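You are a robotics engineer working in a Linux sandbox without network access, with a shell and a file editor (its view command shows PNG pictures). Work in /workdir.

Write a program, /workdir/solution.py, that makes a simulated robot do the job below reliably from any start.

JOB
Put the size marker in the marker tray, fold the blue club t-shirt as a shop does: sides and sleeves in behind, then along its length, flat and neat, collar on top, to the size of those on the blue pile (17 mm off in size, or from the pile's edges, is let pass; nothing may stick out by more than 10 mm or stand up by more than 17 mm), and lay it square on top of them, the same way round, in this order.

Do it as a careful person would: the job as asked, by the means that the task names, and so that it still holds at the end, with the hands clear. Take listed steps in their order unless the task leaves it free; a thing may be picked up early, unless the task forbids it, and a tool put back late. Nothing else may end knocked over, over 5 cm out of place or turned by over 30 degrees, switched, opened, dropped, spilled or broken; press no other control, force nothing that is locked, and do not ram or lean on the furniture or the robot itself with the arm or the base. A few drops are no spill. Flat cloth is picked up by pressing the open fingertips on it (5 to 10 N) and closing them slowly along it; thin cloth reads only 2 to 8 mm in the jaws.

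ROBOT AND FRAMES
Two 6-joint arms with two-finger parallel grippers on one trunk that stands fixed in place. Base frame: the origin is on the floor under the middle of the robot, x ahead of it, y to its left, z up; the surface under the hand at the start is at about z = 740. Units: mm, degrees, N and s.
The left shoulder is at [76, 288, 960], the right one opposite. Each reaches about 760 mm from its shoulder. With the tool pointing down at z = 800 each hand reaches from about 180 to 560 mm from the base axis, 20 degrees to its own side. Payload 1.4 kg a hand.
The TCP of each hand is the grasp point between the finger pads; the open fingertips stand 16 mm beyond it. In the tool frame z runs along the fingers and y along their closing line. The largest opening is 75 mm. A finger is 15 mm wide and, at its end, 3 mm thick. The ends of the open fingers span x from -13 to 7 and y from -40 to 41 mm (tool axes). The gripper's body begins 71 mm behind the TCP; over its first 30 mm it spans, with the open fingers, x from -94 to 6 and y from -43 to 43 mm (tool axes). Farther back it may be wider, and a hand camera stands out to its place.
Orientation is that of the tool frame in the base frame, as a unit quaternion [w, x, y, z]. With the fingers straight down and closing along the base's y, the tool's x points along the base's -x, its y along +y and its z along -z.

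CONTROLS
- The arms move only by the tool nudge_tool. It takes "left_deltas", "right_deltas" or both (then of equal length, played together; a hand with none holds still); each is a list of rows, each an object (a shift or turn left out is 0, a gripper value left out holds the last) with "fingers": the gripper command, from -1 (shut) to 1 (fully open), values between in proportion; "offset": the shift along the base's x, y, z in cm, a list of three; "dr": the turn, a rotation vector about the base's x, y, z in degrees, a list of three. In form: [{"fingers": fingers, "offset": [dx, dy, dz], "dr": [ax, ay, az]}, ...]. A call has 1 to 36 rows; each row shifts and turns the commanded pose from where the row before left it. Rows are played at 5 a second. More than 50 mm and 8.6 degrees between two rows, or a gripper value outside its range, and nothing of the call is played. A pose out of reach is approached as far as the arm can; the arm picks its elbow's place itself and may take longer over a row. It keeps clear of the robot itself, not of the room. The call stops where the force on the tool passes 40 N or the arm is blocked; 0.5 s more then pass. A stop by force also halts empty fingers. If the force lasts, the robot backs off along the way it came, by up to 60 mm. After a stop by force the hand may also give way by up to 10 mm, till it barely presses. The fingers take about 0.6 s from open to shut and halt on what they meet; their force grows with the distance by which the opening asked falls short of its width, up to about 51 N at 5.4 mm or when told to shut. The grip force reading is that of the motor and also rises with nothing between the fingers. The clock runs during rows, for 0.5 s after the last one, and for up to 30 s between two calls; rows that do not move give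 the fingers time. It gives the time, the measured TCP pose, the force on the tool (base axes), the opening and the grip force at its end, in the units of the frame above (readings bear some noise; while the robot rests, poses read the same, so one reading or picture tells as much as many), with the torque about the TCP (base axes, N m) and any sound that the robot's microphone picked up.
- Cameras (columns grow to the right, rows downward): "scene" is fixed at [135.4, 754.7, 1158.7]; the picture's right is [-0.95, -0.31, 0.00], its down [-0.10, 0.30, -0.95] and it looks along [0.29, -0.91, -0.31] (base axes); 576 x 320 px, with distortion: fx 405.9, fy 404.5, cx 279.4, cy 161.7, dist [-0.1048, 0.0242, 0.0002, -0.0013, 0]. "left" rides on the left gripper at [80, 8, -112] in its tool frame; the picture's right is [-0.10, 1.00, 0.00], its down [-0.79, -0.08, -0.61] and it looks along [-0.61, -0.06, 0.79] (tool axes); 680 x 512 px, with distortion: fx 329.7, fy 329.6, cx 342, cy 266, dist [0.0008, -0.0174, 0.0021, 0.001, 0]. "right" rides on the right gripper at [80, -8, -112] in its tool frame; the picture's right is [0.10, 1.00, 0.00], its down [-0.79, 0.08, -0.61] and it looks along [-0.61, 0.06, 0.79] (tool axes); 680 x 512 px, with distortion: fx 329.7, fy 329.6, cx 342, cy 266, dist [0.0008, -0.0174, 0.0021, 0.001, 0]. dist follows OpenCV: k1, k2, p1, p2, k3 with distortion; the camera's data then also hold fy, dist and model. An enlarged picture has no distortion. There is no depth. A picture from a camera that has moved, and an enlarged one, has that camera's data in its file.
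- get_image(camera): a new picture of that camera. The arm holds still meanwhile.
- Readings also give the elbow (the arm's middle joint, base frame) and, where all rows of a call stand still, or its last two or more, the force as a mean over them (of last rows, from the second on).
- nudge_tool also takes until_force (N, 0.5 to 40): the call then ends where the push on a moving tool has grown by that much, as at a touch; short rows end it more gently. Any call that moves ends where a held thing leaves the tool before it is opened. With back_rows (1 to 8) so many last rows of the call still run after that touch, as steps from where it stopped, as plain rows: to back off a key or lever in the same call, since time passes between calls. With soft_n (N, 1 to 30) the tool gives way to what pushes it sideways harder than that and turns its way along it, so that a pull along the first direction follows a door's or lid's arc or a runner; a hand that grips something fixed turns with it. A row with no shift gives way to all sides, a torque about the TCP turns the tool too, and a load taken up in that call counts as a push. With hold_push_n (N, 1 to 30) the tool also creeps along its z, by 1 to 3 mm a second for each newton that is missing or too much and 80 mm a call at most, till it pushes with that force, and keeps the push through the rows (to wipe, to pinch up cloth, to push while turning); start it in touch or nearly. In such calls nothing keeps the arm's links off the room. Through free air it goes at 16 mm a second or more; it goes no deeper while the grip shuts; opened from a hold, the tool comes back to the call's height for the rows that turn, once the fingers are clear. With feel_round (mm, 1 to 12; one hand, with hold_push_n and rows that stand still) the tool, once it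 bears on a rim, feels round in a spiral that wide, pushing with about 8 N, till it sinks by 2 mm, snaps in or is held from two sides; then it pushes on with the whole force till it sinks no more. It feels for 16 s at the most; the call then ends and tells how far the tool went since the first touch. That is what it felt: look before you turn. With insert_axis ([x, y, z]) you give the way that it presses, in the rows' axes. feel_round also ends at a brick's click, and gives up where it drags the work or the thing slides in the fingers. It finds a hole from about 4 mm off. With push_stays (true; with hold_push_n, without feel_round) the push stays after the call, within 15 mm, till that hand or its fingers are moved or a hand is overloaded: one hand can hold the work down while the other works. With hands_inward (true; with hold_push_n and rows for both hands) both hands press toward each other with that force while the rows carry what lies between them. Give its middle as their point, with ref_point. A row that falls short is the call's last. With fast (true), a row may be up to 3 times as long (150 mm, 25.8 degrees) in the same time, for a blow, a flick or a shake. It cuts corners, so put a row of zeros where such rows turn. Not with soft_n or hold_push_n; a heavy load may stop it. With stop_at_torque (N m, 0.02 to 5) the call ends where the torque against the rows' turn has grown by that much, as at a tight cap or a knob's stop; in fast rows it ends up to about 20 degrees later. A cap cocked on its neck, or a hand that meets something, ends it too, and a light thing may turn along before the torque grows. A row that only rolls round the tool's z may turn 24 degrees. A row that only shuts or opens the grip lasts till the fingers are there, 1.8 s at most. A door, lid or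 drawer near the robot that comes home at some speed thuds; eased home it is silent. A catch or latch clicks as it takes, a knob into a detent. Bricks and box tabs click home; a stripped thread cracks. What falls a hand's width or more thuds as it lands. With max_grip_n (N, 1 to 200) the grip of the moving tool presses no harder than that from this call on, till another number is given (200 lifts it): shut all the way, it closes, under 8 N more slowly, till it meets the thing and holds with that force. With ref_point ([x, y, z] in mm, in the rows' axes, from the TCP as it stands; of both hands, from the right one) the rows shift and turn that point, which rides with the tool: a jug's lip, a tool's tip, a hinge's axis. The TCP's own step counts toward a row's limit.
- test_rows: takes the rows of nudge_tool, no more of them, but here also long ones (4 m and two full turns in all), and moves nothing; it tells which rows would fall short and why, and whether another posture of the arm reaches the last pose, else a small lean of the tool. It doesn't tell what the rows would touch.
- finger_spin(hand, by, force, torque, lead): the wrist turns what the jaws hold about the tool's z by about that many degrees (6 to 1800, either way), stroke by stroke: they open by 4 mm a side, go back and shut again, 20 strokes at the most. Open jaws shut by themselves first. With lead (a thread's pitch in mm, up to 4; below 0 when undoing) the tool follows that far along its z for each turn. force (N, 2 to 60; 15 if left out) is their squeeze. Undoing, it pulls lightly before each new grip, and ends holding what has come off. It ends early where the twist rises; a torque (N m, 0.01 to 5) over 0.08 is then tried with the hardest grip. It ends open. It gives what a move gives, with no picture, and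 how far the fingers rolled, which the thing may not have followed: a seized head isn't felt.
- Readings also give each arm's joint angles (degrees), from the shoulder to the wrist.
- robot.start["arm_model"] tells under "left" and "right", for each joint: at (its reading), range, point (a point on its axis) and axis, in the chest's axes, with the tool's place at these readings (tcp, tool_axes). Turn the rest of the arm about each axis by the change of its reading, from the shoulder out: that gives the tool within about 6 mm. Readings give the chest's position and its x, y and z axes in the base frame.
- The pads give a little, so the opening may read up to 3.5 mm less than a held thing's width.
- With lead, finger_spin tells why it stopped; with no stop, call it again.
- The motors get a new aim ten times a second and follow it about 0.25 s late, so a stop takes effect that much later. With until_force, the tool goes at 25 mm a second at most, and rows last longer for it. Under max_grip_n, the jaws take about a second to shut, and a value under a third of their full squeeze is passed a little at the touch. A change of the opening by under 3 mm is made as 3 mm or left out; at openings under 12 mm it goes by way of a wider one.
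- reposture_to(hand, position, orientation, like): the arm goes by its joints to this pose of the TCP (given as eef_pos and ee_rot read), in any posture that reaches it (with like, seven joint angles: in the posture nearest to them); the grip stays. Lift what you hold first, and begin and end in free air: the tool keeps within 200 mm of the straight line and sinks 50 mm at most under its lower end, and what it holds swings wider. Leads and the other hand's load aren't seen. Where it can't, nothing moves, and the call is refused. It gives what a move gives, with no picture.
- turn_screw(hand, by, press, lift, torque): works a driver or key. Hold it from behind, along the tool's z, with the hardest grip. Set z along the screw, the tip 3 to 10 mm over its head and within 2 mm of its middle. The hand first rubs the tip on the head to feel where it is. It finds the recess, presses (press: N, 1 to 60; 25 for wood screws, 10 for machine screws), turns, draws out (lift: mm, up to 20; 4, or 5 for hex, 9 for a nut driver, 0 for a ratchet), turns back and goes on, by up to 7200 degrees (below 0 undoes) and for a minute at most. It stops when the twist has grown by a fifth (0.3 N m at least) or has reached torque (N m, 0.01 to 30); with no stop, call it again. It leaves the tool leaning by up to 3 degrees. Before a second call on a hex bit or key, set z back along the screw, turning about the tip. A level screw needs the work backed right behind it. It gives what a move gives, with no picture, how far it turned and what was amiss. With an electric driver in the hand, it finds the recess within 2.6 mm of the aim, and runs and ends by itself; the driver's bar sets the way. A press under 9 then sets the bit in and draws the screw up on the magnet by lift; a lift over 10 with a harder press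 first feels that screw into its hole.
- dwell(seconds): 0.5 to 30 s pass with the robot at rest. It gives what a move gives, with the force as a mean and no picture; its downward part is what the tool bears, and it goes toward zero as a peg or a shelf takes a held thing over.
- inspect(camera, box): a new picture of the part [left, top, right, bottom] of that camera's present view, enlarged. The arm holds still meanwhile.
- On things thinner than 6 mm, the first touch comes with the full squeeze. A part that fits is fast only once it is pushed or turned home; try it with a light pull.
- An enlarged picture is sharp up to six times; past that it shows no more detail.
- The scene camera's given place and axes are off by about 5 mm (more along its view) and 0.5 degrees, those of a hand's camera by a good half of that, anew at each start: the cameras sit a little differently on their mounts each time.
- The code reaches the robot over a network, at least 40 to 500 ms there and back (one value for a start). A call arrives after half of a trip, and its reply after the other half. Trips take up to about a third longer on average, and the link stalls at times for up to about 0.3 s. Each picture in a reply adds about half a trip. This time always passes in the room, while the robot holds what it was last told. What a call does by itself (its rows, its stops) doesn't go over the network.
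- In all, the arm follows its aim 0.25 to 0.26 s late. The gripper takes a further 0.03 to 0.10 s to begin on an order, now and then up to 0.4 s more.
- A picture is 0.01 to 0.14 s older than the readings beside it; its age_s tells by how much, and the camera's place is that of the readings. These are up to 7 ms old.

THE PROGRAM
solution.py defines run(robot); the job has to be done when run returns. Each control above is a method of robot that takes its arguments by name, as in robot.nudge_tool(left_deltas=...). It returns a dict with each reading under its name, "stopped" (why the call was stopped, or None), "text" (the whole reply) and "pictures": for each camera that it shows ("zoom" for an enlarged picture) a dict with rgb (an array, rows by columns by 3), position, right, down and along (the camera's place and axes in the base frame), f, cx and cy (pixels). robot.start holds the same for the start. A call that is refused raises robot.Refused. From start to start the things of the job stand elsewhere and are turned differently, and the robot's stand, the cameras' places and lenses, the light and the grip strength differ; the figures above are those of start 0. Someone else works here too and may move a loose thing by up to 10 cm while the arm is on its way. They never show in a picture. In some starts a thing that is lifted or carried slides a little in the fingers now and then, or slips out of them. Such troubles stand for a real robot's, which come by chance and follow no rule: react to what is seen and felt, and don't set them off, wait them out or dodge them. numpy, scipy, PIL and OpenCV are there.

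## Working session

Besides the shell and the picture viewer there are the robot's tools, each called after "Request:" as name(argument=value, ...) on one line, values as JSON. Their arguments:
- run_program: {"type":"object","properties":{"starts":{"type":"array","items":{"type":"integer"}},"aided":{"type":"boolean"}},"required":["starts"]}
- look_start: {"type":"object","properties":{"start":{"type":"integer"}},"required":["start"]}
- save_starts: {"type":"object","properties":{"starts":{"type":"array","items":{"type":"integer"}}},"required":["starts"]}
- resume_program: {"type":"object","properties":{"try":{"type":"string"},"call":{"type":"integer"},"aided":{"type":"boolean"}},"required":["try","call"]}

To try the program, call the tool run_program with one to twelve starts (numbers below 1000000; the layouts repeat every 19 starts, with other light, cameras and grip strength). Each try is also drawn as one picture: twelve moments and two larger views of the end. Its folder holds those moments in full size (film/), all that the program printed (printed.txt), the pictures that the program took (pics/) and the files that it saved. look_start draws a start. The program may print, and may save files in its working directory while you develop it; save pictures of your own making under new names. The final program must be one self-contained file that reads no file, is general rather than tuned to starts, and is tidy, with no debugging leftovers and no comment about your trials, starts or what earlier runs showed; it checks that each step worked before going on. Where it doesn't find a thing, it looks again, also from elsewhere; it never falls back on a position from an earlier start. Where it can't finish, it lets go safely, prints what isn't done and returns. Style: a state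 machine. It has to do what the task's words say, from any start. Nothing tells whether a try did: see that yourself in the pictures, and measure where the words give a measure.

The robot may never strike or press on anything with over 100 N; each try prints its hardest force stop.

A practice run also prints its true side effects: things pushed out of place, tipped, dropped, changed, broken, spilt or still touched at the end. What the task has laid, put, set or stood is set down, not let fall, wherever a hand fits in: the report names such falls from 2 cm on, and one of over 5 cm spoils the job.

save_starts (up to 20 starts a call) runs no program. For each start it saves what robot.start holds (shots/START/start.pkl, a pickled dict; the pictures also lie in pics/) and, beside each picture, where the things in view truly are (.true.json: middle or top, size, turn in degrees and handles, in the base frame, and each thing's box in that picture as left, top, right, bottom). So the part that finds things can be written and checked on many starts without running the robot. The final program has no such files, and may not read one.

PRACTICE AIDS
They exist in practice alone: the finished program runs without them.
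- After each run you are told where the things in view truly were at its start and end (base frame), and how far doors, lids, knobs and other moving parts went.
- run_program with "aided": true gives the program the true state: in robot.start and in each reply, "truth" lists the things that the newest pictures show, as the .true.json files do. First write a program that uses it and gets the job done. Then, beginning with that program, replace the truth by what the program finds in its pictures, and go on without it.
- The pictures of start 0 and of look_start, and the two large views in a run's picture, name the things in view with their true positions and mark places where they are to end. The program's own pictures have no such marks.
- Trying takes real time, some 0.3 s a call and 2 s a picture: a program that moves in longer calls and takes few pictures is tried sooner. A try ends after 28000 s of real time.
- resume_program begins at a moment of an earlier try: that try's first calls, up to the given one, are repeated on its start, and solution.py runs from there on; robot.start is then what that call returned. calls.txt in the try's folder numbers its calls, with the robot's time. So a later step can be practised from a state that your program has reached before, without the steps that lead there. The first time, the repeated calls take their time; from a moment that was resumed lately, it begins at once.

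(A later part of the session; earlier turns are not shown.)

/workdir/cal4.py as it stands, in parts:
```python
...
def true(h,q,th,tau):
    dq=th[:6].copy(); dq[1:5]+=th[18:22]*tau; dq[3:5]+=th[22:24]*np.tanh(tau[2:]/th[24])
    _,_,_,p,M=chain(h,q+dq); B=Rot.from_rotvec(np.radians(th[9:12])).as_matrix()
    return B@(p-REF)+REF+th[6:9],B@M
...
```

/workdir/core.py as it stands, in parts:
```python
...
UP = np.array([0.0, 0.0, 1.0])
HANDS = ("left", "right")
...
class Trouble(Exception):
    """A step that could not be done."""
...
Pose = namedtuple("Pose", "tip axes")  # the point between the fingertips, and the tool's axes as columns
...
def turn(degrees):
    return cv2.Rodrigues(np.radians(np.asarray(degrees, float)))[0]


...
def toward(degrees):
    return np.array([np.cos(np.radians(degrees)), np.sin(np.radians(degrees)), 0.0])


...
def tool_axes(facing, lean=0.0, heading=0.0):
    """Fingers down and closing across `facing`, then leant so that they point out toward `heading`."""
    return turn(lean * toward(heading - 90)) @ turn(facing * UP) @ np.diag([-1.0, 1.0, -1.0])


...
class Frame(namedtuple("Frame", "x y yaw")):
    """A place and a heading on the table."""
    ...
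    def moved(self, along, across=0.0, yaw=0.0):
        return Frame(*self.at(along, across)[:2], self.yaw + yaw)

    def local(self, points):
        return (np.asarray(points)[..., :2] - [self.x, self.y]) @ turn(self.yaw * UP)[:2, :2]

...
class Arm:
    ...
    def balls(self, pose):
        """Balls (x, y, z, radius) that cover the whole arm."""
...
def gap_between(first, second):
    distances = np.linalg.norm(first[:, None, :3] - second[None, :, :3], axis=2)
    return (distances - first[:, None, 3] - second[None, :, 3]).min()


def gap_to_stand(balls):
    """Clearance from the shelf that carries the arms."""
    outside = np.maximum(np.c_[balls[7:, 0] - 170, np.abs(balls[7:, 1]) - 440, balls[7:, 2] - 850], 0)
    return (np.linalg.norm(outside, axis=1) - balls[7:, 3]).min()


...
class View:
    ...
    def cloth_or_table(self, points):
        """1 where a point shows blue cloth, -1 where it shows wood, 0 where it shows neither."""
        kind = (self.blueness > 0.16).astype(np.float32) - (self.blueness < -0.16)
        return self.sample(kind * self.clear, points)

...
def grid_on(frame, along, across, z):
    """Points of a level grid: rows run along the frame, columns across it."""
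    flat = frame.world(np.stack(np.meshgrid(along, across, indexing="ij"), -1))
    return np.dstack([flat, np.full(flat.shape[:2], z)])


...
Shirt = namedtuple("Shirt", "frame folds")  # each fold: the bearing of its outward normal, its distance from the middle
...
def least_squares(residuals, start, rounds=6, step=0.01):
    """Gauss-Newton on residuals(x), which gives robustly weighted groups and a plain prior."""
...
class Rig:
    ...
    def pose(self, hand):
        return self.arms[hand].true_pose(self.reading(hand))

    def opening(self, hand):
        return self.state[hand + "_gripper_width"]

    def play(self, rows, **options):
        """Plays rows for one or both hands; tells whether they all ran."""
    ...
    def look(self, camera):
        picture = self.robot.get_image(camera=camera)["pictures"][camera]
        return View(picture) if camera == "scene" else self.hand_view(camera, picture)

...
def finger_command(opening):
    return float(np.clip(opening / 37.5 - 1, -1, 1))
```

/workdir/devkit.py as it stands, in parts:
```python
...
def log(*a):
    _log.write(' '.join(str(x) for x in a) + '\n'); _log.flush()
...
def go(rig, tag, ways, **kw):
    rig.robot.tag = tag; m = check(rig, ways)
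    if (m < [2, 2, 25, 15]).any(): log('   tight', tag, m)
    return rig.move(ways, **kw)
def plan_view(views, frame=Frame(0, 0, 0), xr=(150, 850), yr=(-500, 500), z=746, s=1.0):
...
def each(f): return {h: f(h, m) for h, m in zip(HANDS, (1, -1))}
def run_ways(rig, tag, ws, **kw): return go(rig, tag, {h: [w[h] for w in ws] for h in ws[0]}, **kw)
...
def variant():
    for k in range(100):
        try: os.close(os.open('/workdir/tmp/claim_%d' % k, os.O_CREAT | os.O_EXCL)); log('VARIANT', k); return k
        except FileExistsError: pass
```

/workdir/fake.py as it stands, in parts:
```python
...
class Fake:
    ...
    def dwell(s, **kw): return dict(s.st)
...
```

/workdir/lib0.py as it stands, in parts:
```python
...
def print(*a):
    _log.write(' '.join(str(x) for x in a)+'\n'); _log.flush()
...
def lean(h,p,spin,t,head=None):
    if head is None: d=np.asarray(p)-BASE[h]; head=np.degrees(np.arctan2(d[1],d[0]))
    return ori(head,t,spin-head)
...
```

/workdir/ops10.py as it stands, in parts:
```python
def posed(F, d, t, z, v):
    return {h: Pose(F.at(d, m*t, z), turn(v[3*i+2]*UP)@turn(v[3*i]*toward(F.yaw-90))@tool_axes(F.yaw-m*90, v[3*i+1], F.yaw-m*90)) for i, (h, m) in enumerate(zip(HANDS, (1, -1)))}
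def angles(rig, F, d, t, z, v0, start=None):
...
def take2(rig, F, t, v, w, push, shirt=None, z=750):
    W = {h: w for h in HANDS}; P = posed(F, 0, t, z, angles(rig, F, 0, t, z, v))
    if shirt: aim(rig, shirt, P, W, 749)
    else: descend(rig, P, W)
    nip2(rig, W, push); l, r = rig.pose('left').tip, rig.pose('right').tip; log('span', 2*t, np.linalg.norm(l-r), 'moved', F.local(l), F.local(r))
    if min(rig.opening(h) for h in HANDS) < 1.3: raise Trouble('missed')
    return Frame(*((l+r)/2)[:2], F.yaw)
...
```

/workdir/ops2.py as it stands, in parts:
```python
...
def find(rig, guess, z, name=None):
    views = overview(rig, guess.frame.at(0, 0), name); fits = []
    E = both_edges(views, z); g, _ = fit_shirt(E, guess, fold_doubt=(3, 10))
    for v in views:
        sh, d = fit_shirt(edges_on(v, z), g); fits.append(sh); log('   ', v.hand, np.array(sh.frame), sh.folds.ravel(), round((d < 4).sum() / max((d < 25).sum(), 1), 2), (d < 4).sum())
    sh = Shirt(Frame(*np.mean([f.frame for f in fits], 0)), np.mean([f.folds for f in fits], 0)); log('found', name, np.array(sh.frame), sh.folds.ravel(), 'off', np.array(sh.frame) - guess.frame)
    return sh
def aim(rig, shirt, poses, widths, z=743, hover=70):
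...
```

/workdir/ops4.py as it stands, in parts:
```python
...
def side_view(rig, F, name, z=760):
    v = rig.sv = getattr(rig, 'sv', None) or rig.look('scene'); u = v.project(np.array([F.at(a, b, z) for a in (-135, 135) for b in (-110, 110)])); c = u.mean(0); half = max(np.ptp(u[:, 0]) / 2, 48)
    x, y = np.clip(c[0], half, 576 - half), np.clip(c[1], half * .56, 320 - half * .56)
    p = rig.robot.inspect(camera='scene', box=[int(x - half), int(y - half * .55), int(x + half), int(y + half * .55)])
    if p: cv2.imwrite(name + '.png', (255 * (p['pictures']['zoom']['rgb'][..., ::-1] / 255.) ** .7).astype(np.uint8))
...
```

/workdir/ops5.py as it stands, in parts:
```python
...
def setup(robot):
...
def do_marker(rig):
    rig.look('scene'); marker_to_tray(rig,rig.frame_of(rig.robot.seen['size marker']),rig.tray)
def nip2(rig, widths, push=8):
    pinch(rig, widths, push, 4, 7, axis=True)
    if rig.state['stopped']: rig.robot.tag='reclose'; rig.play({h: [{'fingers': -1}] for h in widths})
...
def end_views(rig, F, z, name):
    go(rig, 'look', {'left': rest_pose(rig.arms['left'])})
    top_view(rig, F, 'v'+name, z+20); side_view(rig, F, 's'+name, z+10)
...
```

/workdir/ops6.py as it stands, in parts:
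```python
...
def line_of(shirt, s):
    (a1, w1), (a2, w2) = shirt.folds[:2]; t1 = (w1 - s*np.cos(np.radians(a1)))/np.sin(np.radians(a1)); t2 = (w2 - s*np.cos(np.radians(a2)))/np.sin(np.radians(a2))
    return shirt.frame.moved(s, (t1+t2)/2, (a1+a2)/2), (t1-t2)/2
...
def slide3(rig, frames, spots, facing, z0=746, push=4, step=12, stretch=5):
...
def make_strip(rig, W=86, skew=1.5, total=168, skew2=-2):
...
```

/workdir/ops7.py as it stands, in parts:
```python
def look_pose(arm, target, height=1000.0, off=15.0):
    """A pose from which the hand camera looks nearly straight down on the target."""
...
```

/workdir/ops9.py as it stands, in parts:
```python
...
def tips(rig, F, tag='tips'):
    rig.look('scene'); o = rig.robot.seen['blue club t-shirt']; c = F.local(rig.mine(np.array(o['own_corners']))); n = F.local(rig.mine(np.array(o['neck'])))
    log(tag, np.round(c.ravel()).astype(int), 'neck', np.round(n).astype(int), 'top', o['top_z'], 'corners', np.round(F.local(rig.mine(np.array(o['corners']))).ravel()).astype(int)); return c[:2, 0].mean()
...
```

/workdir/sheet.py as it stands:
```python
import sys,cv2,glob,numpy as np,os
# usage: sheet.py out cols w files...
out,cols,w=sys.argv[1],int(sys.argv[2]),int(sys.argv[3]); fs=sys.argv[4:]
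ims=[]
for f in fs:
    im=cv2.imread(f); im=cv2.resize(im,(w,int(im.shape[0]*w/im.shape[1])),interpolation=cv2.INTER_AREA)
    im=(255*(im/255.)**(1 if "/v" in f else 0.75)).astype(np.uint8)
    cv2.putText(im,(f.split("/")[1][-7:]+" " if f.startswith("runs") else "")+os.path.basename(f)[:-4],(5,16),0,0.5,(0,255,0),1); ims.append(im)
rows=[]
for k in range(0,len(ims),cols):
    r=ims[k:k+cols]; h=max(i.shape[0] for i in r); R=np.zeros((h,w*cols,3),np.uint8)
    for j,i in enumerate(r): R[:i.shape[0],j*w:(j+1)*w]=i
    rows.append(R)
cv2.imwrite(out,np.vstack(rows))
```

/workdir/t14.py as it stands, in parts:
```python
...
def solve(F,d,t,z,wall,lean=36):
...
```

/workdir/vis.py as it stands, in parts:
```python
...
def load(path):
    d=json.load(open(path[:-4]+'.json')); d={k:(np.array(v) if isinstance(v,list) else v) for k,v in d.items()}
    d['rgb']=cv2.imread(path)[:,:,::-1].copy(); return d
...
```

```bash
cd /workdir && sed -n '/found v4/,$p' runs/026_start15/log.txt | cut -c1-330; grep -n "look" runs/026_start15/log.txt | head -12 | cut -c1-80; sed -n 44,58p runs/026_start15/calls.txt; tail -25 runs/026_start15/printed.txt | cut -c1-400
```

```text
found v4 [476.8  25.8   2.4] [ 88.2  94.9 -88.3  79.3] off [ 6.8  5.8 -3.6]
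strip [-223   37 -231  -28  114   49  107  -60] neck [201  -4] top 763.0 corners [ 196  -79  196   82 -223   96 -225  -85]
far [44.5 49.5 -0.8 15.6 18.6 -1.4]
   tight hover [ 28.8  24.8  14.  189.2]
53 [hover] t=119.0 rt=2  | l [443.9  72.9 818.9] F[-2  1  0] w40.0 g0.1 | r [453.7  -3.2 824.8] F[-4 -1  0] w39.9 g0.0
    hover left [-0.9 -2.6  0. ] 121 76
    hover right [-0.6  8.8  0. ] 166 98
   tight above [ 49.   38.4   1.8 183.8]
56 [above] t=121.4 rt=1  | l [447.1  68.2 768.3] F[-4  7  0] w40.0 g0.2 | r [449.8  -2.3 773. ] F[-4 -9  0] w39.9 g0.0
   tight near [ 49.   37.9   1.8 178.9]
57 [near] t=123.0 rt=5  | l [452.9  67.4 749.3] F[ 0 14 -3] w40.0 g0.1 | r [453.4   3.4 750.8] F[  2 -14   6] w40.0 g0.1
   truth centre=[482, 39, 747] top_z=763 own_corners=[[256, 56, 742], [252, -9, 742], [592, 85, 744], [590, -24, 741]] lies_open=0.5 neck=[681, 37, 742]
    aim (array([452.3,  60. , 750. ]), array([ 0.5,  7.4, -0.7])) (array([455.1,  11.8, 750. ]), array([-1.8, -8.4,  0.8]))
58 [pinch {'left': 40, 'right': 40} push10 n4 wait7] t=127.8 rt=48  | l [462.5  54.7 746.5] F[-4 23 12] w6.1 g29.9 | r [454.2   4.1 745.8] F[  2 -15  12] w4.9 g33.3
   truth centre=[485, 34, 747] top_z=768 own_corners=[[286, 65, 742], [273, -2, 742], [584, 78, 744], [577, -30, 741]] lies_open=0.44 neck=[667, 21, 742]
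span 59.660051549828836 51.34834180448276 moved [ 9.  21.6] [ -1.5 -28.6]
   tight lift [ 44.9   5.4  13.1 184. ]
59 [lift] t=132.1 rt=54  | l [ 467.8   62.6 1033.8] F[3 4 2] w5.5 g49.9 | r [ 470.7    3.6 1032.6] F[5 0 3] w4.4 g30.6
   truth centre=[481, 38, 939] top_z=1048 own_corners=[[462, 66, 846], [469, 15, 833], [490, 80, 888], [461, 24, 873]] lies_open=0.1 neck=[504, 19, 827]
   truth centre=[482, 38, 939] top_z=1048 own_corners=[[464, 66, 846], [471, 16, 833], [490, 81, 888], [463, 25, 873]] lies_open=0.1 neck=[505, 19, 827]
hang [  4  32   8 -18  30  46   1  -9] neck [ 42 -17] top 1048.0 corners [ 61 -91  63  79 -19  83  -6 -65]
   truth centre=[482, 38, 939] top_z=1048 own_corners=[[464, 66, 846], [471, 16, 833], [491, 81, 888], [463, 25, 873]] lies_open=0.1 neck=[506, 19, 827]
   truth centre=[481, 38, 939] top_z=1048 own_corners=[[463, 66, 846], [470, 16, 833], [490, 81, 888], [463, 25, 873]] lies_open=0.1 neck=[505, 19, 827]
   tight over [  5.    5.   16.4 226.2]
63 [over] t=138.6 rt=54  | l [ 427.4 -281.6 1043. ] F[ 0 -1  1] w5.3 g50.0 | r [ 437.1 -344.3 1045.2] F[ 0 -1  0] w4.3 g30.5
   truth centre=[446, -309, 951] top_z=1060 own_corners=[[427, -284, 857], [441, -334, 846], [455, -269, 896], [428, -319, 886]] lies_open=0.09 neck=[467, -326, 840]
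   truth centre=[448, -310, 949] top_z=1060 own_corners=[[435, -285, 852], [444, -336, 845], [459, -271, 891], [430, -320, 883]] lies_open=0.09 neck=[468, -331, 839]
   tight lay [ 4.4  5.  11.9 21.6]
65 [lay] t=144.8 rt=78  | l [ 222.  -284.5  819.6] F[2 7 5] w4.9 g50.0 | r [ 220.7 -355.3  824. ] F[-1 -6  0] w3.6 g50.0
   truth centre=[312, -320, 815] top_z=838 own_corners=[[396, -269, 806], [386, -347, 815], [381, -286, 815], [367, -320, 808]] lies_open=0.28 neck=[430, -346, 804]
66 [open] t=146.3 rt=18  | l [ 219.7 -284.9  818.4] F[1 7 3] w25.5 g0.1 | r [ 221.8 -356.4  822.8] F[ 1 -8 -1] w25.9 g1.1
   truth centre=[313, -320, 815] top_z=839 own_corners=[[396, -269, 806], [387, -348, 814], [382, -286, 815], [367, -320, 808]] lies_open=0.29 neck=[430, -346, 804]
   tight off [36.2  4.3 14.1 22. ]
67 [off] t=148.8 rt=16  | l [ 216.6 -285.6  912. ] F[ 0  1 -1] w25.9 g0.0 | r [ 220.5 -354.7  915. ] F[ 1 -2 -2] w25.7 g0.0
   truth centre=[313, -320, 815] top_z=840 own_corners=[[396, -269, 806], [387, -348, 814], [382, -286, 815], [367, -320, 808]] lies_open=0.29 neck=[430, -346, 804]
end [ 71  44  59 -35  56  27  40  -6] neck [102 -35] top 840.0 corners [  94   84 -108   76 -118  -76   88 -109]
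69 [look] t=153.5 rt=5  | l [ 333.3  299.1 1002.7] F[-2  0 -2] w25.9 g0.0
70 [look] t=154.6 rt=2  | l [ 327.3  301.  1001.5] F[0 0 1] w25.9 g0.0
71 [look] t=158.3 rt=3  | r [ 239.6 -310.6 1050. ] F[-1 -1 -2] w74.6 g0.0
27:15 [look] t=39.9 rt=3  | l [ 316.3  205.7 1021.7] F[ 0  0 -1] w75.0 g0.0 | r 
47:28 [look] t=67.5 rt=3  | l [ 214.3  211.8 1021.7] F[ 0  0 -1] w74.8 g0.1 | r 
66:41 [look] t=93.0 rt=3  | l [ 218.3  215.8 1022.6] F[ 0  1 -1] w75.0 g0.1 | r 
82:49 [look] t=113.7 rt=2  | l [ 335.4  140.7 1023. ] F[1 0 0] w75.0 g0.0 | r [ 
121:69 [look] t=153.5 rt=5  | l [ 333.3  299.1 1002.7] F[-2  0 -2] w25.9 g0.0
122:70 [look] t=154.6 rt=2  | l [ 327.3  301.  1001.5] F[0 0 1] w25.9 g0.0
123:71 [look] t=158.3 rt=3  | r [ 239.6 -310.6 1050. ] F[-1 -1 -2] w74.6 g0.0
44 94.0 s get_image
45 98.1 s nudge_tool
46 99.6 s nudge_tool
47 107.8 s nudge_tool
48 109.3 s nudge_tool
49 110.8 s nudge_tool
50 113.7 s nudge_tool
51 114.0 s get_image
52 114.6 s get_image
53 115.6 s get_image
54 119.0 s nudge_tool
55 119.3 s get_image
56 119.9 s get_image
57 121.4 s nudge_tool
58 123.0 s nudge_tool
```

```bash
cd /workdir && cat > e23.py <<'E'
def run(robot):
    V=variant(); rig=setup(robot); sh=Shirt(Frame(476.8,25.8,2.4),np.array([(88.2,94.9),(-88.3,79.3)]))
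    t=[56,72,42][V%3]; log('KIND',f't{t}')
    F,half=line_of(sh,-26); L=np.interp(t,[35,50,70],[40,32,24])
    F=take2(rig,F,t,np.array([0,L,0]*2),40,10,sh)
    def at(z,p=0,roll=0,yaw=0,d=10): return posed(F,d,t+p,z,angles(rig,F,d,t+p,z,[15,L+roll,yaw,15,L+roll,-yaw]))
    run_ways(rig,'lift',[posed(F,0,t+2,772,[0,L,0]*2),at(880,2),at(1020,2)],step=24); tips(rig,F,'hang'); side_view(rig,F,'s6a',880)
    for i,kw in enumerate([dict(p=10),dict(p=-10),dict(p=-20),dict(p=2),dict(p=2,roll=25),dict(p=2,roll=-12),dict(p=2,yaw=25),dict(p=2,yaw=-25),dict(p=2)]):
        run_ways(rig,'scan',[at(1020,**kw)]*2,step=10); robot.dwell(seconds=.5); tips(rig,F,'hang '+str(kw)); side_view(rig,F,'s6'+'bcdefghijk'[i],880)
E
./mk.sh ops2.py ops3.py ops4.py ops5.py ops6.py ops7.py ops9.py ops10.py e23.py
```

```text
(no output)
```

Request:
resume_program(try="026_start15", call=53, aided=true)

```text
start 15: the program ran to its end; ended at 181 s after 47 calls; force stops 0; side effects: cs tee is still touched; picture: runs/027_start15/film.png
truly, at the start (base frame, mm): size marker middle [282.0, -316.0, 812.0], turned -88.0 degrees; tray top [555.0, -325.0, 744.0], turned -90.0 degrees; blue club t-shirt middle [506.0, 99.0, 742.0], its own corners (two of the hem, then the upper outer ends) [[246.0, 216.0, 742.0], [313.0, -110.0, 742.0], [669.0, -125.0, 743.0], [568.0, 369.0, 743.0]], the middle of its top edge [705.0, 140.0, 742.0], 100% lying open; folded club t-shirt middle [327.0, -315.0, 792.0], turned -88.0 degrees; folded club t-shirt middle [335.0, -307.0, 771.0], turned -86.0 degrees; folded club t-shirt middle [329.0, -316.0, 750.0], turned -89.0 degrees; marker tray middle [555.0, -325.0, 748.0], turned -90.0 degrees
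truly, at the end (base frame, mm): size marker middle [558.0, -326.0, 754.0], turned 1.0 degrees; tray top [555.0, -325.0, 744.0], turned -90.0 degrees; blue club t-shirt middle [471.0, 41.0, 918.0], its own corners (two of the hem, then the upper outer ends) [[452.0, 109.0, 823.0], [474.0, -18.0, 816.0], [481.0, 58.0, 852.0], [464.0, 39.0, 844.0]], the middle of its top edge [493.0, 30.0, 803.0], 10% lying open; folded club t-shirt middle [327.0, -315.0, 792.0], turned -88.0 degrees; folded club t-shirt middle [335.0, -307.0, 771.0], turned -86.0 degrees; marker tray middle [555.0, -325.0, 748.0], turned -90.0 degrees; folded club t-shirt middle [329.0, -316.0, 750.0], turned -89.0 degrees
```

Request:
resume_program(try="026_start15", call=53, aided=true)

```text
start 15: the program ran to its end; ended at 177 s after 47 calls; force stops 0; side effects: cs tee is still touched; picture: runs/028_start15/film.png
truly, at the start (base frame, mm): size marker middle [282.0, -316.0, 812.0], turned -88.0 degrees; tray top [555.0, -325.0, 744.0], turned -90.0 degrees; blue club t-shirt middle [506.0, 99.0, 742.0], its own corners (two of the hem, then the upper outer ends) [[246.0, 216.0, 742.0], [313.0, -110.0, 742.0], [669.0, -125.0, 743.0], [568.0, 369.0, 743.0]], the middle of its top edge [705.0, 140.0, 742.0], 100% lying open; folded club t-shirt middle [327.0, -315.0, 792.0], turned -88.0 degrees; folded club t-shirt middle [335.0, -307.0, 771.0], turned -86.0 degrees; folded club t-shirt middle [329.0, -316.0, 750.0], turned -89.0 degrees; marker tray middle [555.0, -325.0, 748.0], turned -90.0 degrees
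truly, at the end (base frame, mm): size marker middle [558.0, -326.0, 754.0], turned 1.0 degrees; blue club t-shirt middle [470.0, 33.0, 910.0], its own corners (two of the hem, then the upper outer ends) [[449.0, 114.0, 819.0], [433.0, -70.0, 812.0], [463.0, -18.0, 807.0], [465.0, 36.0, 841.0]], the middle of its top edge [478.0, 40.0, 797.0], 13% lying open; folded club t-shirt middle [327.0, -315.0, 792.0], turned -88.0 degrees; folded club t-shirt middle [335.0, -307.0, 771.0], turned -86.0 degrees; marker tray middle [555.0, -325.0, 748.0], turned -90.0 degrees; folded club t-shirt middle [329.0, -316.0, 750.0], turned -89.0 degrees
```

```bash
cd /workdir; ls -d runs/02[7-9]*; grep -hE "KIND|^(hang|span)|FAULT" runs/02[78]*/log.txt
```

```text
runs/027_start15
runs/028_start15
KIND t56
span 112 98.75447418957377 moved [ 4.8 46.9] [  8.4 -51.8]
hang [ -9  55  -7 -30  16  52   0 -22] neck [21 -9] top 1027.0 corners [ 50 -78  36  89 -43  88 -36 -68]
hang {'p': 10} [ -4  55  -3 -34  19  50   2 -23] neck [ 27 -11] top 1034.0 corners [ 57 -78  48  84 -41  83 -33 -67]
hang {'p': -10} [  0  58   4 -29  23  51   7 -18] neck [37 -5] top 1031.0 corners [ 56 -80  47  93 -38  90 -29 -64]
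hang {'p': -20} [  0  47  -3 -26  24  42  -1 -16] neck [30 -8] top 1031.0 corners [ 59 -75  50  86 -36  85 -28 -58]
hang {'p': 2} [  1  50   4 -29  25  47   6 -18] neck [35 -7] top 1030.0 corners [ 55 -81  48  91 -37  86 -26 -63]
hang {'p': 2, 'roll': 25} [ -6  30 -11 -33  19  34 -10 -22] neck [ 12 -15] top 1035.0 corners [ 51 -64  56  67 -26  72 -33 -66]
hang {'p': 2, 'roll': -12} [ -5  85  12 -54  28  29  12   5] neck [ 37 -10] top 1039.0 corners [  50 -100   42  104  -35  102  -26  -77]
hang {'p': 2, 'yaw': 25} [ -8  68  18 -56  28  26  13   6] neck [34 -5] top 1027.0 corners [ 43 -90  34  98 -51  79  -3 -86]
hang {'p': 2, 'yaw': -25} [ 13  74   9 -48  25  19   5   5] neck [26 -7] top 1037.0 corners [ 56 -84  62  92 -16 101 -18 -82]
hang {'p': 2} [ -7  75   9 -53  20  22   2   4] neck [31 -7] top 1029.0 corners [ 47 -89  36 104 -36  99 -31 -72]
KIND t72
span 144 133.5915933815614 moved [ 7.5 63.9] [  7.9 -69.7]
hang [ -17   73  -24 -105   -1   -7   -2   -9] neck [14  0] top 1031.0 corners [  49 -102   37  104  -44   87  -53  -94]
hang {'p': 10} [ -10   76  -24 -104    4   -8    3   -6] neck [17  2] top 1036.0 corners [  45 -108   52   98  -38   88  -44  -97]
hang {'p': -10} [  -4   75  -21 -108    4  -17    4   -8] neck [26  4] top 1035.0 corners [  51 -109   54  105  -32   85  -41  -99]
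hang {'p': -20} [  -1   65  -27 -105   -2  -24   -2  -14] neck [24 -5] top 1036.0 corners [  67  -97   55   96  -34   70  -37 -102]
hang {'p': 2} [  -4   74  -22 -108    6  -20    7   -8] neck [25  3] top 1032.0 corners [  53 -109   52  106  -33   84  -41  -98]
hang {'p': 2, 'roll': 25} [  -2   67  -25 -110   -4  -26   -5  -12] neck [12  2] top 1040.0 corners [  64  -97   57   93  -30   80  -34 -109]
hang {'p': 2, 'roll': -12} [  -6   85  -19 -106   13  -34   14    6] neck [31 -3] top 1038.0 corners [  62 -117   47  106  -33   94  -29 -103]
hang {'p': 2, 'yaw': 25} [ -4  72 -38 -91   9 -36  19   3] neck [26  5] top 1031.0 corners [  54 -111   49  101  -33   69  -38  -91]
hang {'p': 2, 'yaw': -25} [   1   83  -15 -108    1  -49   -3    3] neck [12  7] top 1040.0 corners [  76  -99   63   94  -31   95  -25 -102]
hang {'p': 2} [  -8   80  -33 -104   -2  -52    3    2] neck [16  5] top 1031.0 corners [  67 -110   49  103  -35   91  -33 -104]
```

```bash
cd /workdir; cat t14.py | head -30; python3 - <<'E'
import json,numpy as np
TRAYS=[(555,-275),(555,-275),(505,-275),(555,-325),(605,-375),(505,-275),(505,-275),(555,-325),(505,-525),(555,-325),(555,-325),(555,-325),(555,-325),(505,-325),(605,-375),(555,-325),(555,-275),(555,-325),(555,-325)]
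for L in range(19):
    th=[o for c in ['scene','left','right'] for o in json.load(open(f'/workdir/shots/{L}/pics/000_{c}.true.json'))['things']]
    p=max([o for o in th if o['name']=='folded club t-shirt'],key=lambda o:o['centre'][2])
    print(L,np.round(p['centre'][:2]),round(p['yaw']+90),'wall',round(p['centre'][1]-TRAYS[L][1]+175),'edge',TRAYS[L][0]-380,'tray dx',round(TRAYS[L][0]-p['centre'][0]),'dy',round(TRAYS[L][1]-p['centre'][1]))
E
W=1800 python3 sheet.py tmp/a.png 5 360 runs/027_start15/s6[a-j].png
```

```text
import json,numpy as np
exec(open('core.py').read()); from scipy import optimize
TRAYS=[(555,-275),(555,-275),(505,-275),(555,-325),(605,-375),(505,-275),(505,-275),(555,-325),(505,-525),(555,-325),(555,-325),(555,-325),(555,-325),(505,-325),(605,-375),(555,-325),(555,-275),(555,-325),(555,-325)]
arms={"left": Arm((60, 300, 960)), "right": Arm((60, -300, 960))}
np.set_printoptions(precision=0,suppress=True,linewidth=200)
def pile_of(L):
    things=[o for c in ['scene','left','right'] for o in json.load(open(f'/workdir/shots/{L}/pics/000_{c}.true.json'))['things']]
    o=max([o for o in things if o['name']=='folded club t-shirt'],key=lambda o:o['centre'][2]); return Frame(*o['centre'][:2],o['yaw']+90)
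def solve(F,d,t,z,wall,lean=36):
    def poses(v): return {h:Pose(F.at(d,m*t,z),turn(v[3*i+2]*UP)@turn(v[3*i]*toward(F.yaw-90))@tool_axes(F.yaw-m*90,v[3*i+1],F.yaw-m*90)) for i,(h,m) in enumerate(zip(HANDS,(1,-1)))}
    def faults(v):
        P=poses(v); B={h:arms[h].balls(P[h]) for h in HANDS}; out=[]
        for h in HANDS: out+=[5-arms[h].solve(P[h])[1],(20-gap_to_stand(B[h]))/3,(wall+12-(B[h][:,1]-B[h][:,3]).min())/3]
        return np.maximum(out+[(12-gap_between(*B.values()))/3],0)
    v0=np.array([0,lean,0]*2,float); w=np.array([25,12,6]*2)
    r=optimize.least_squares(lambda v:np.r_[(v-v0)/w,faults(v)],v0+[20,5,0,10,0,0],x_scale=10,max_nfev=60)
    return r.x,faults(r.x).max()
if __name__=='__main__':
  for L in range(19):
    F=pile_of(L); wall=TRAYS[L][1]-175
    print(L,np.array(F),round(F.y-wall),*[f'{v} {f:.0f} |' for v,f in (solve(F,d,32,z,wall) for d,z in ((120,1030),(0,960),(-100,820)))])
0 [ 330. -278.] 2 wall 172 edge 175 tray dx 225 dy 3
1 [ 347. -270.] 14 wall 180 edge 175 tray dx 208 dy -5
2 [ 299. -260.] -2 wall 190 edge 125 tray dx 206 dy -15
3 [ 337. -256.] -2 wall 244 edge 175 tray dx 218 dy -69
4 [ 373. -299.] 3 wall 251 edge 225 tray dx 232 dy -76
5 [ 300. -297.] 3 wall 153 edge 125 tray dx 205 dy 22
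6 [ 301. -289.] -7 wall 161 edge 125 tray dx 204 dy 14
7 [ 340. -211.] -5 wall 289 edge 175 tray dx 215 dy -114
8 [ 324. -559.] 0 wall 141 edge 125 tray dx 181 dy 34
9 [ 342. -259.] 5 wall 241 edge 175 tray dx 213 dy -66
10 [ 348. -297.] -6 wall 203 edge 175 tray dx 207 dy -28
11 [ 345. -302.] 10 wall 198 edge 175 tray dx 210 dy -23
12 [ 346. -291.] -15 wall 209 edge 175 tray dx 209 dy -34
13 [ 296. -257.] 0 wall 243 edge 125 tray dx 209 dy -68
14 [ 393. -393.] -6 wall 157 edge 225 tray dx 212 dy 18
15 [ 327. -315.] 2 wall 185 edge 175 tray dx 228 dy -10
16 [ 319. -234.] 0 wall 216 edge 175 tray dx 236 dy -41
17 [ 334. -285.] 8 wall 215 edge 175 tray dx 221 dy -40
18 [ 346. -286.] 12 wall 214 edge 175 tray dx 209 dy -39
```

View /workdir/tmp/a.png

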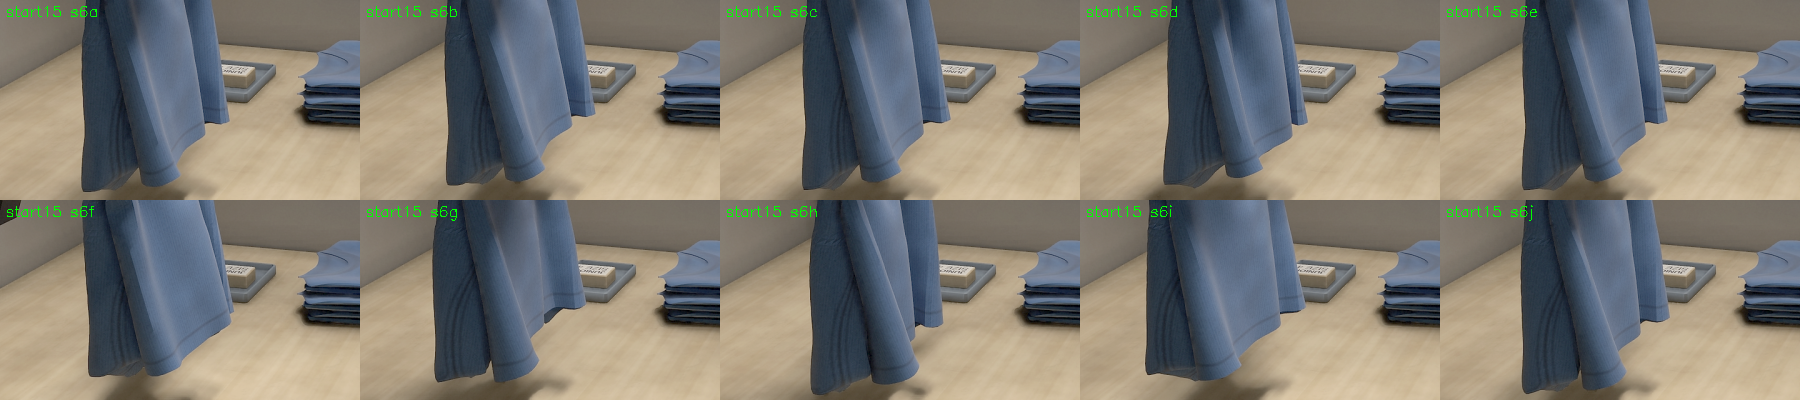

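```bash
cd /workdir && cat > ops11.py <<'E'
def held(F, d, t, z, lean, v, roll=0):
    """v: pitch, yaw, extra roll of each hand"""
    return {h: Pose(F.at(d, m*t, z), turn(v[3*i+1]*UP)@turn(-m*(roll+v[3*i+2])*toward(F.yaw))@turn(v[3*i]*toward(F.yaw-90))@tool_axes(F.yaw-m*90, lean[i], F.yaw-m*90)) for i, (h, m) in enumerate(zip(HANDS, (1, -1)))}
def fit_hold(rig, F, d, t, z, lean, v0, roll=0, start=None):
    def faults(v):
        P = held(F, d, t, z, lean, v, roll); B = {h: rig.arms[h].balls(P[h]) for h in HANDS}; out = []
        for h in HANDS: out += [5-rig.arms[h].solve(P[h])[1], (20-gap_to_stand(B[h]))/3, (rig.wall+10-(B[h][:, 1]-B[h][:, 3]).min())/3]
        return np.maximum(out+[(12-gap_between(*B.values()))/3], 0)
    v0 = np.array(v0, float)
    if not faults(v0).any(): return v0
    v = optimize.least_squares(lambda v: np.r_[(v-v0)/np.array([30, 6, 4]*2), faults(v)], v0 if start is None else start, x_scale=10, max_nfev=40, xtol=1e-3, ftol=1e-3).x
    if faults(v).max() > 1.5: log('     FAULT', d, z, v, faults(v))
    return v
def onto_pile2(rig, F, t, lean, roll, shirt, pull=3, w=40, push=10, z=750):
    pile = rig.pile; W = {h: w for h in HANDS}; zero = np.zeros(6)
    far = fit_hold(rig, pile, 112, t+pull, 1040, lean, zero, roll, np.array([25, 0, 0, 10, 0, 0.])); log('far', far); far = far*[1, 0, 0, 1, 0, 0]
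    aim(rig, shirt, held(F, 0, t, z, lean, zero), W, 749)
    nip2(rig, W, push); l, r = rig.pose('left').tip, rig.pose('right').tip; log('span', 2*t, np.linalg.norm(l-r), 'moved', F.local(l), F.local(r))
    if min(rig.opening(h) for h in HANDS) < 1.3: raise Trouble('missed')
    F = Frame(*((l+r)/2)[:2], F.yaw); t = (t+np.linalg.norm(l-r)/2)/2
    def at(G, d, z, k, q, p=pull): return held(G, d, t+p, z, lean, fit_hold(rig, G, d, t+p, z, lean, k*far, q*roll), q*roll)
    run_ways(rig, 'lift', [at(F, 0, 772, 0, 0), at(F, 10, 880, .1, .8), at(F, 10, 1040, .5, 1)], step=24); tips(rig, F, 'hang')
    run_ways(rig, 'over', [at(pile.moved(0, 130), 112, 1040, .8, 1), at(pile, 112, 1040, 1, 1)], step=20); rig.robot.dwell(seconds=.5); tips(rig, pile, 'over')
    run_ways(rig, 'lay', [at(pile, *a) for a in [(95, 1005, .85, 1), (45, 975, .6, 1), (-20, 915, .35, .6), (-75, 858, .1, .15), (-94, 835, 0, 0)]]+[at(pile, -103, 822, 0, 0, 0)], step=16)
    rig.robot.tag = 'open'; rig.play(each(lambda h, m: [{'fingers': finger_command(26)}] * 2))
    run_ways(rig, 'off', [at(pile, -108, 852, 0, 0, 4), at(pile, -100, 915, 0, 0, 10)], step=15)
def top_view(rig, F, name, z=760, R=170):
    hand = 'right'; z -= 6
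    go(rig, 'look', {hand: look_pose(rig.arms[hand], F.at(-45, 0, z), min(z+290, 1090), 10)}, openings={hand: 75}); v = rig.look(hand)
    im = plan_view([v], F, (-R, R), (-R, R), z, .6); c = int(R / .6); a, b = int(114.5 / .6), int(94.5 / .6); cv2.rectangle(im, (c - b, c - a), (c + b, c + a), (255, 255, 0), 1)
    cv2.imwrite(name + '.png', im[..., ::-1]); ts = np.arange(-160, 161.); K = v.cloth_or_table(grid_on(F, np.array([-80, -40, 0, 40, 70.]), ts, z))
    log('outline', *[(int(ts[k > .5].max()), int(ts[k > .5].min())) if (k > .5).any() else None for k in K]); return v
E
cat > e24.py <<'E'
def run(robot):
    V=variant(); rig=setup(robot)
    t,roll=[(44,24),(56,24),(44,12),(56,12),(44,0),(56,0),(50,18),(50,18),(44,12),(56,24),(44,24),(56,12)][V%12]
    log('KIND',f't{t} r{roll}')
    do_marker(rig)
    sh=make_strip(rig,W=91,skew=0,total=163,skew2=1)
    goal=Frame(max(470,rig.edge+255),20,2)
    slide3(rig,[sh.frame,Frame((sh.frame.x+goal.x)/2+20,sh.frame.y-10,30),goal],{'left':np.array((130,35)),'right':np.array((-110,-35))},{'left':-40,'right':-20})
    sh=find(rig,Shirt(goal._replace(yaw=6),sh.folds),749,'v4'); tips(rig,sh.frame,'strip')
    F,half=line_of(sh,-24)
    onto_pile2(rig,F,t,(43,np.interp(t,[44,56],[16,6])),roll,sh)
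    tips(rig,rig.pile,'end')
    end_views(rig,rig.pile,802,'6')
E
./mk.sh ops2.py ops3.py ops4.py ops5.py ops6.py ops7.py ops9.py ops10.py ops11.py e24.py; for v in 0 1; do python3 fake.py 7,4,17 $v >/dev/null 2>&1; grep -E "KIND|tight (hover|above|near|lift|over|lay|off)|FAULT|^far|Error" tmp/dry/log.txt | tail -24; rm -f tmp/claim_* tmp/dry/log.txt; done
```

```text
KIND t44 r24
far [ 0.   0.   0.   8.8 -0.2  0. ]
   tight hover [ 29.7  22.4  18.3 176. ]
   tight above [ 49.8  32.9  18.3 165.6]
   tight near [ 49.8  37.5  18.3 160.6]
   tight lift [ 26.2   5.   19.5 161.2]
   tight lay [12.8  6.5 18.3 47.8]
   tight off [47.1 22.4 19.9 48.5]
KIND t44 r24
far [15.5  0.4  0.5 21.6 -0.6 -0.1]
   tight hover [ 29.5  21.9  18.3 184.2]
   tight above [ 49.6  29.4  18.3 174.9]
   tight near [ 49.6  33.5  18.3 170.2]
   tight lift [ 30.5  17.6  19.5 170.8]
   tight lay [ 8.5  4.6 18.3 62. ]
   tight off [30.8  7.  19.9 64.8]
KIND t44 r24
far [ 0.   0.   0.  22.1 -0.7 -0.1]
   tight hover [ 29.7  22.4  18.3 176. ]
   tight above [ 49.8  32.9  18.3 165.6]
   tight near [ 49.8  37.5  18.3 160.6]
   tight lift [ 26.2  21.5  19.5 161.2]
   tight lay [22.5  2.7 17.8 19.9]
   tight off [37.8  5.  19.5 20.2]
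KIND t56 r24
far [-0.   0.   0.   9.8 -0.2  0. ]
   tight hover [ 29.7  20.   24.4 175.4]
   tight above [ 49.2  24.4  24.4 163.6]
   tight near [ 49.2  29.7  24.4 158.5]
   tight lay [16.3  6.6 24.4 47.1]
KIND t56 r24
far [11.8  0.3  0.3 20.1 -0.4 -0.1]
   tight hover [ 29.5  19.1  24.4 183.6]
   tight above [ 49.   20.5  24.4 173. ]
   tight near [ 49.1  25.3  24.4 168. ]
   tight lay [ 8.8  5.9 24.4 61.5]
KIND t56 r24
far [ 0.   0.   0.  19.7 -0.4 -0.1]
   tight hover [ 29.7  20.   24.4 175.4]
   tight above [ 49.2  24.4  24.4 163.6]
   tight near [ 49.2  29.7  24.4 158.5]
   tight lay [27.4  5.  23.9 19.9]
```

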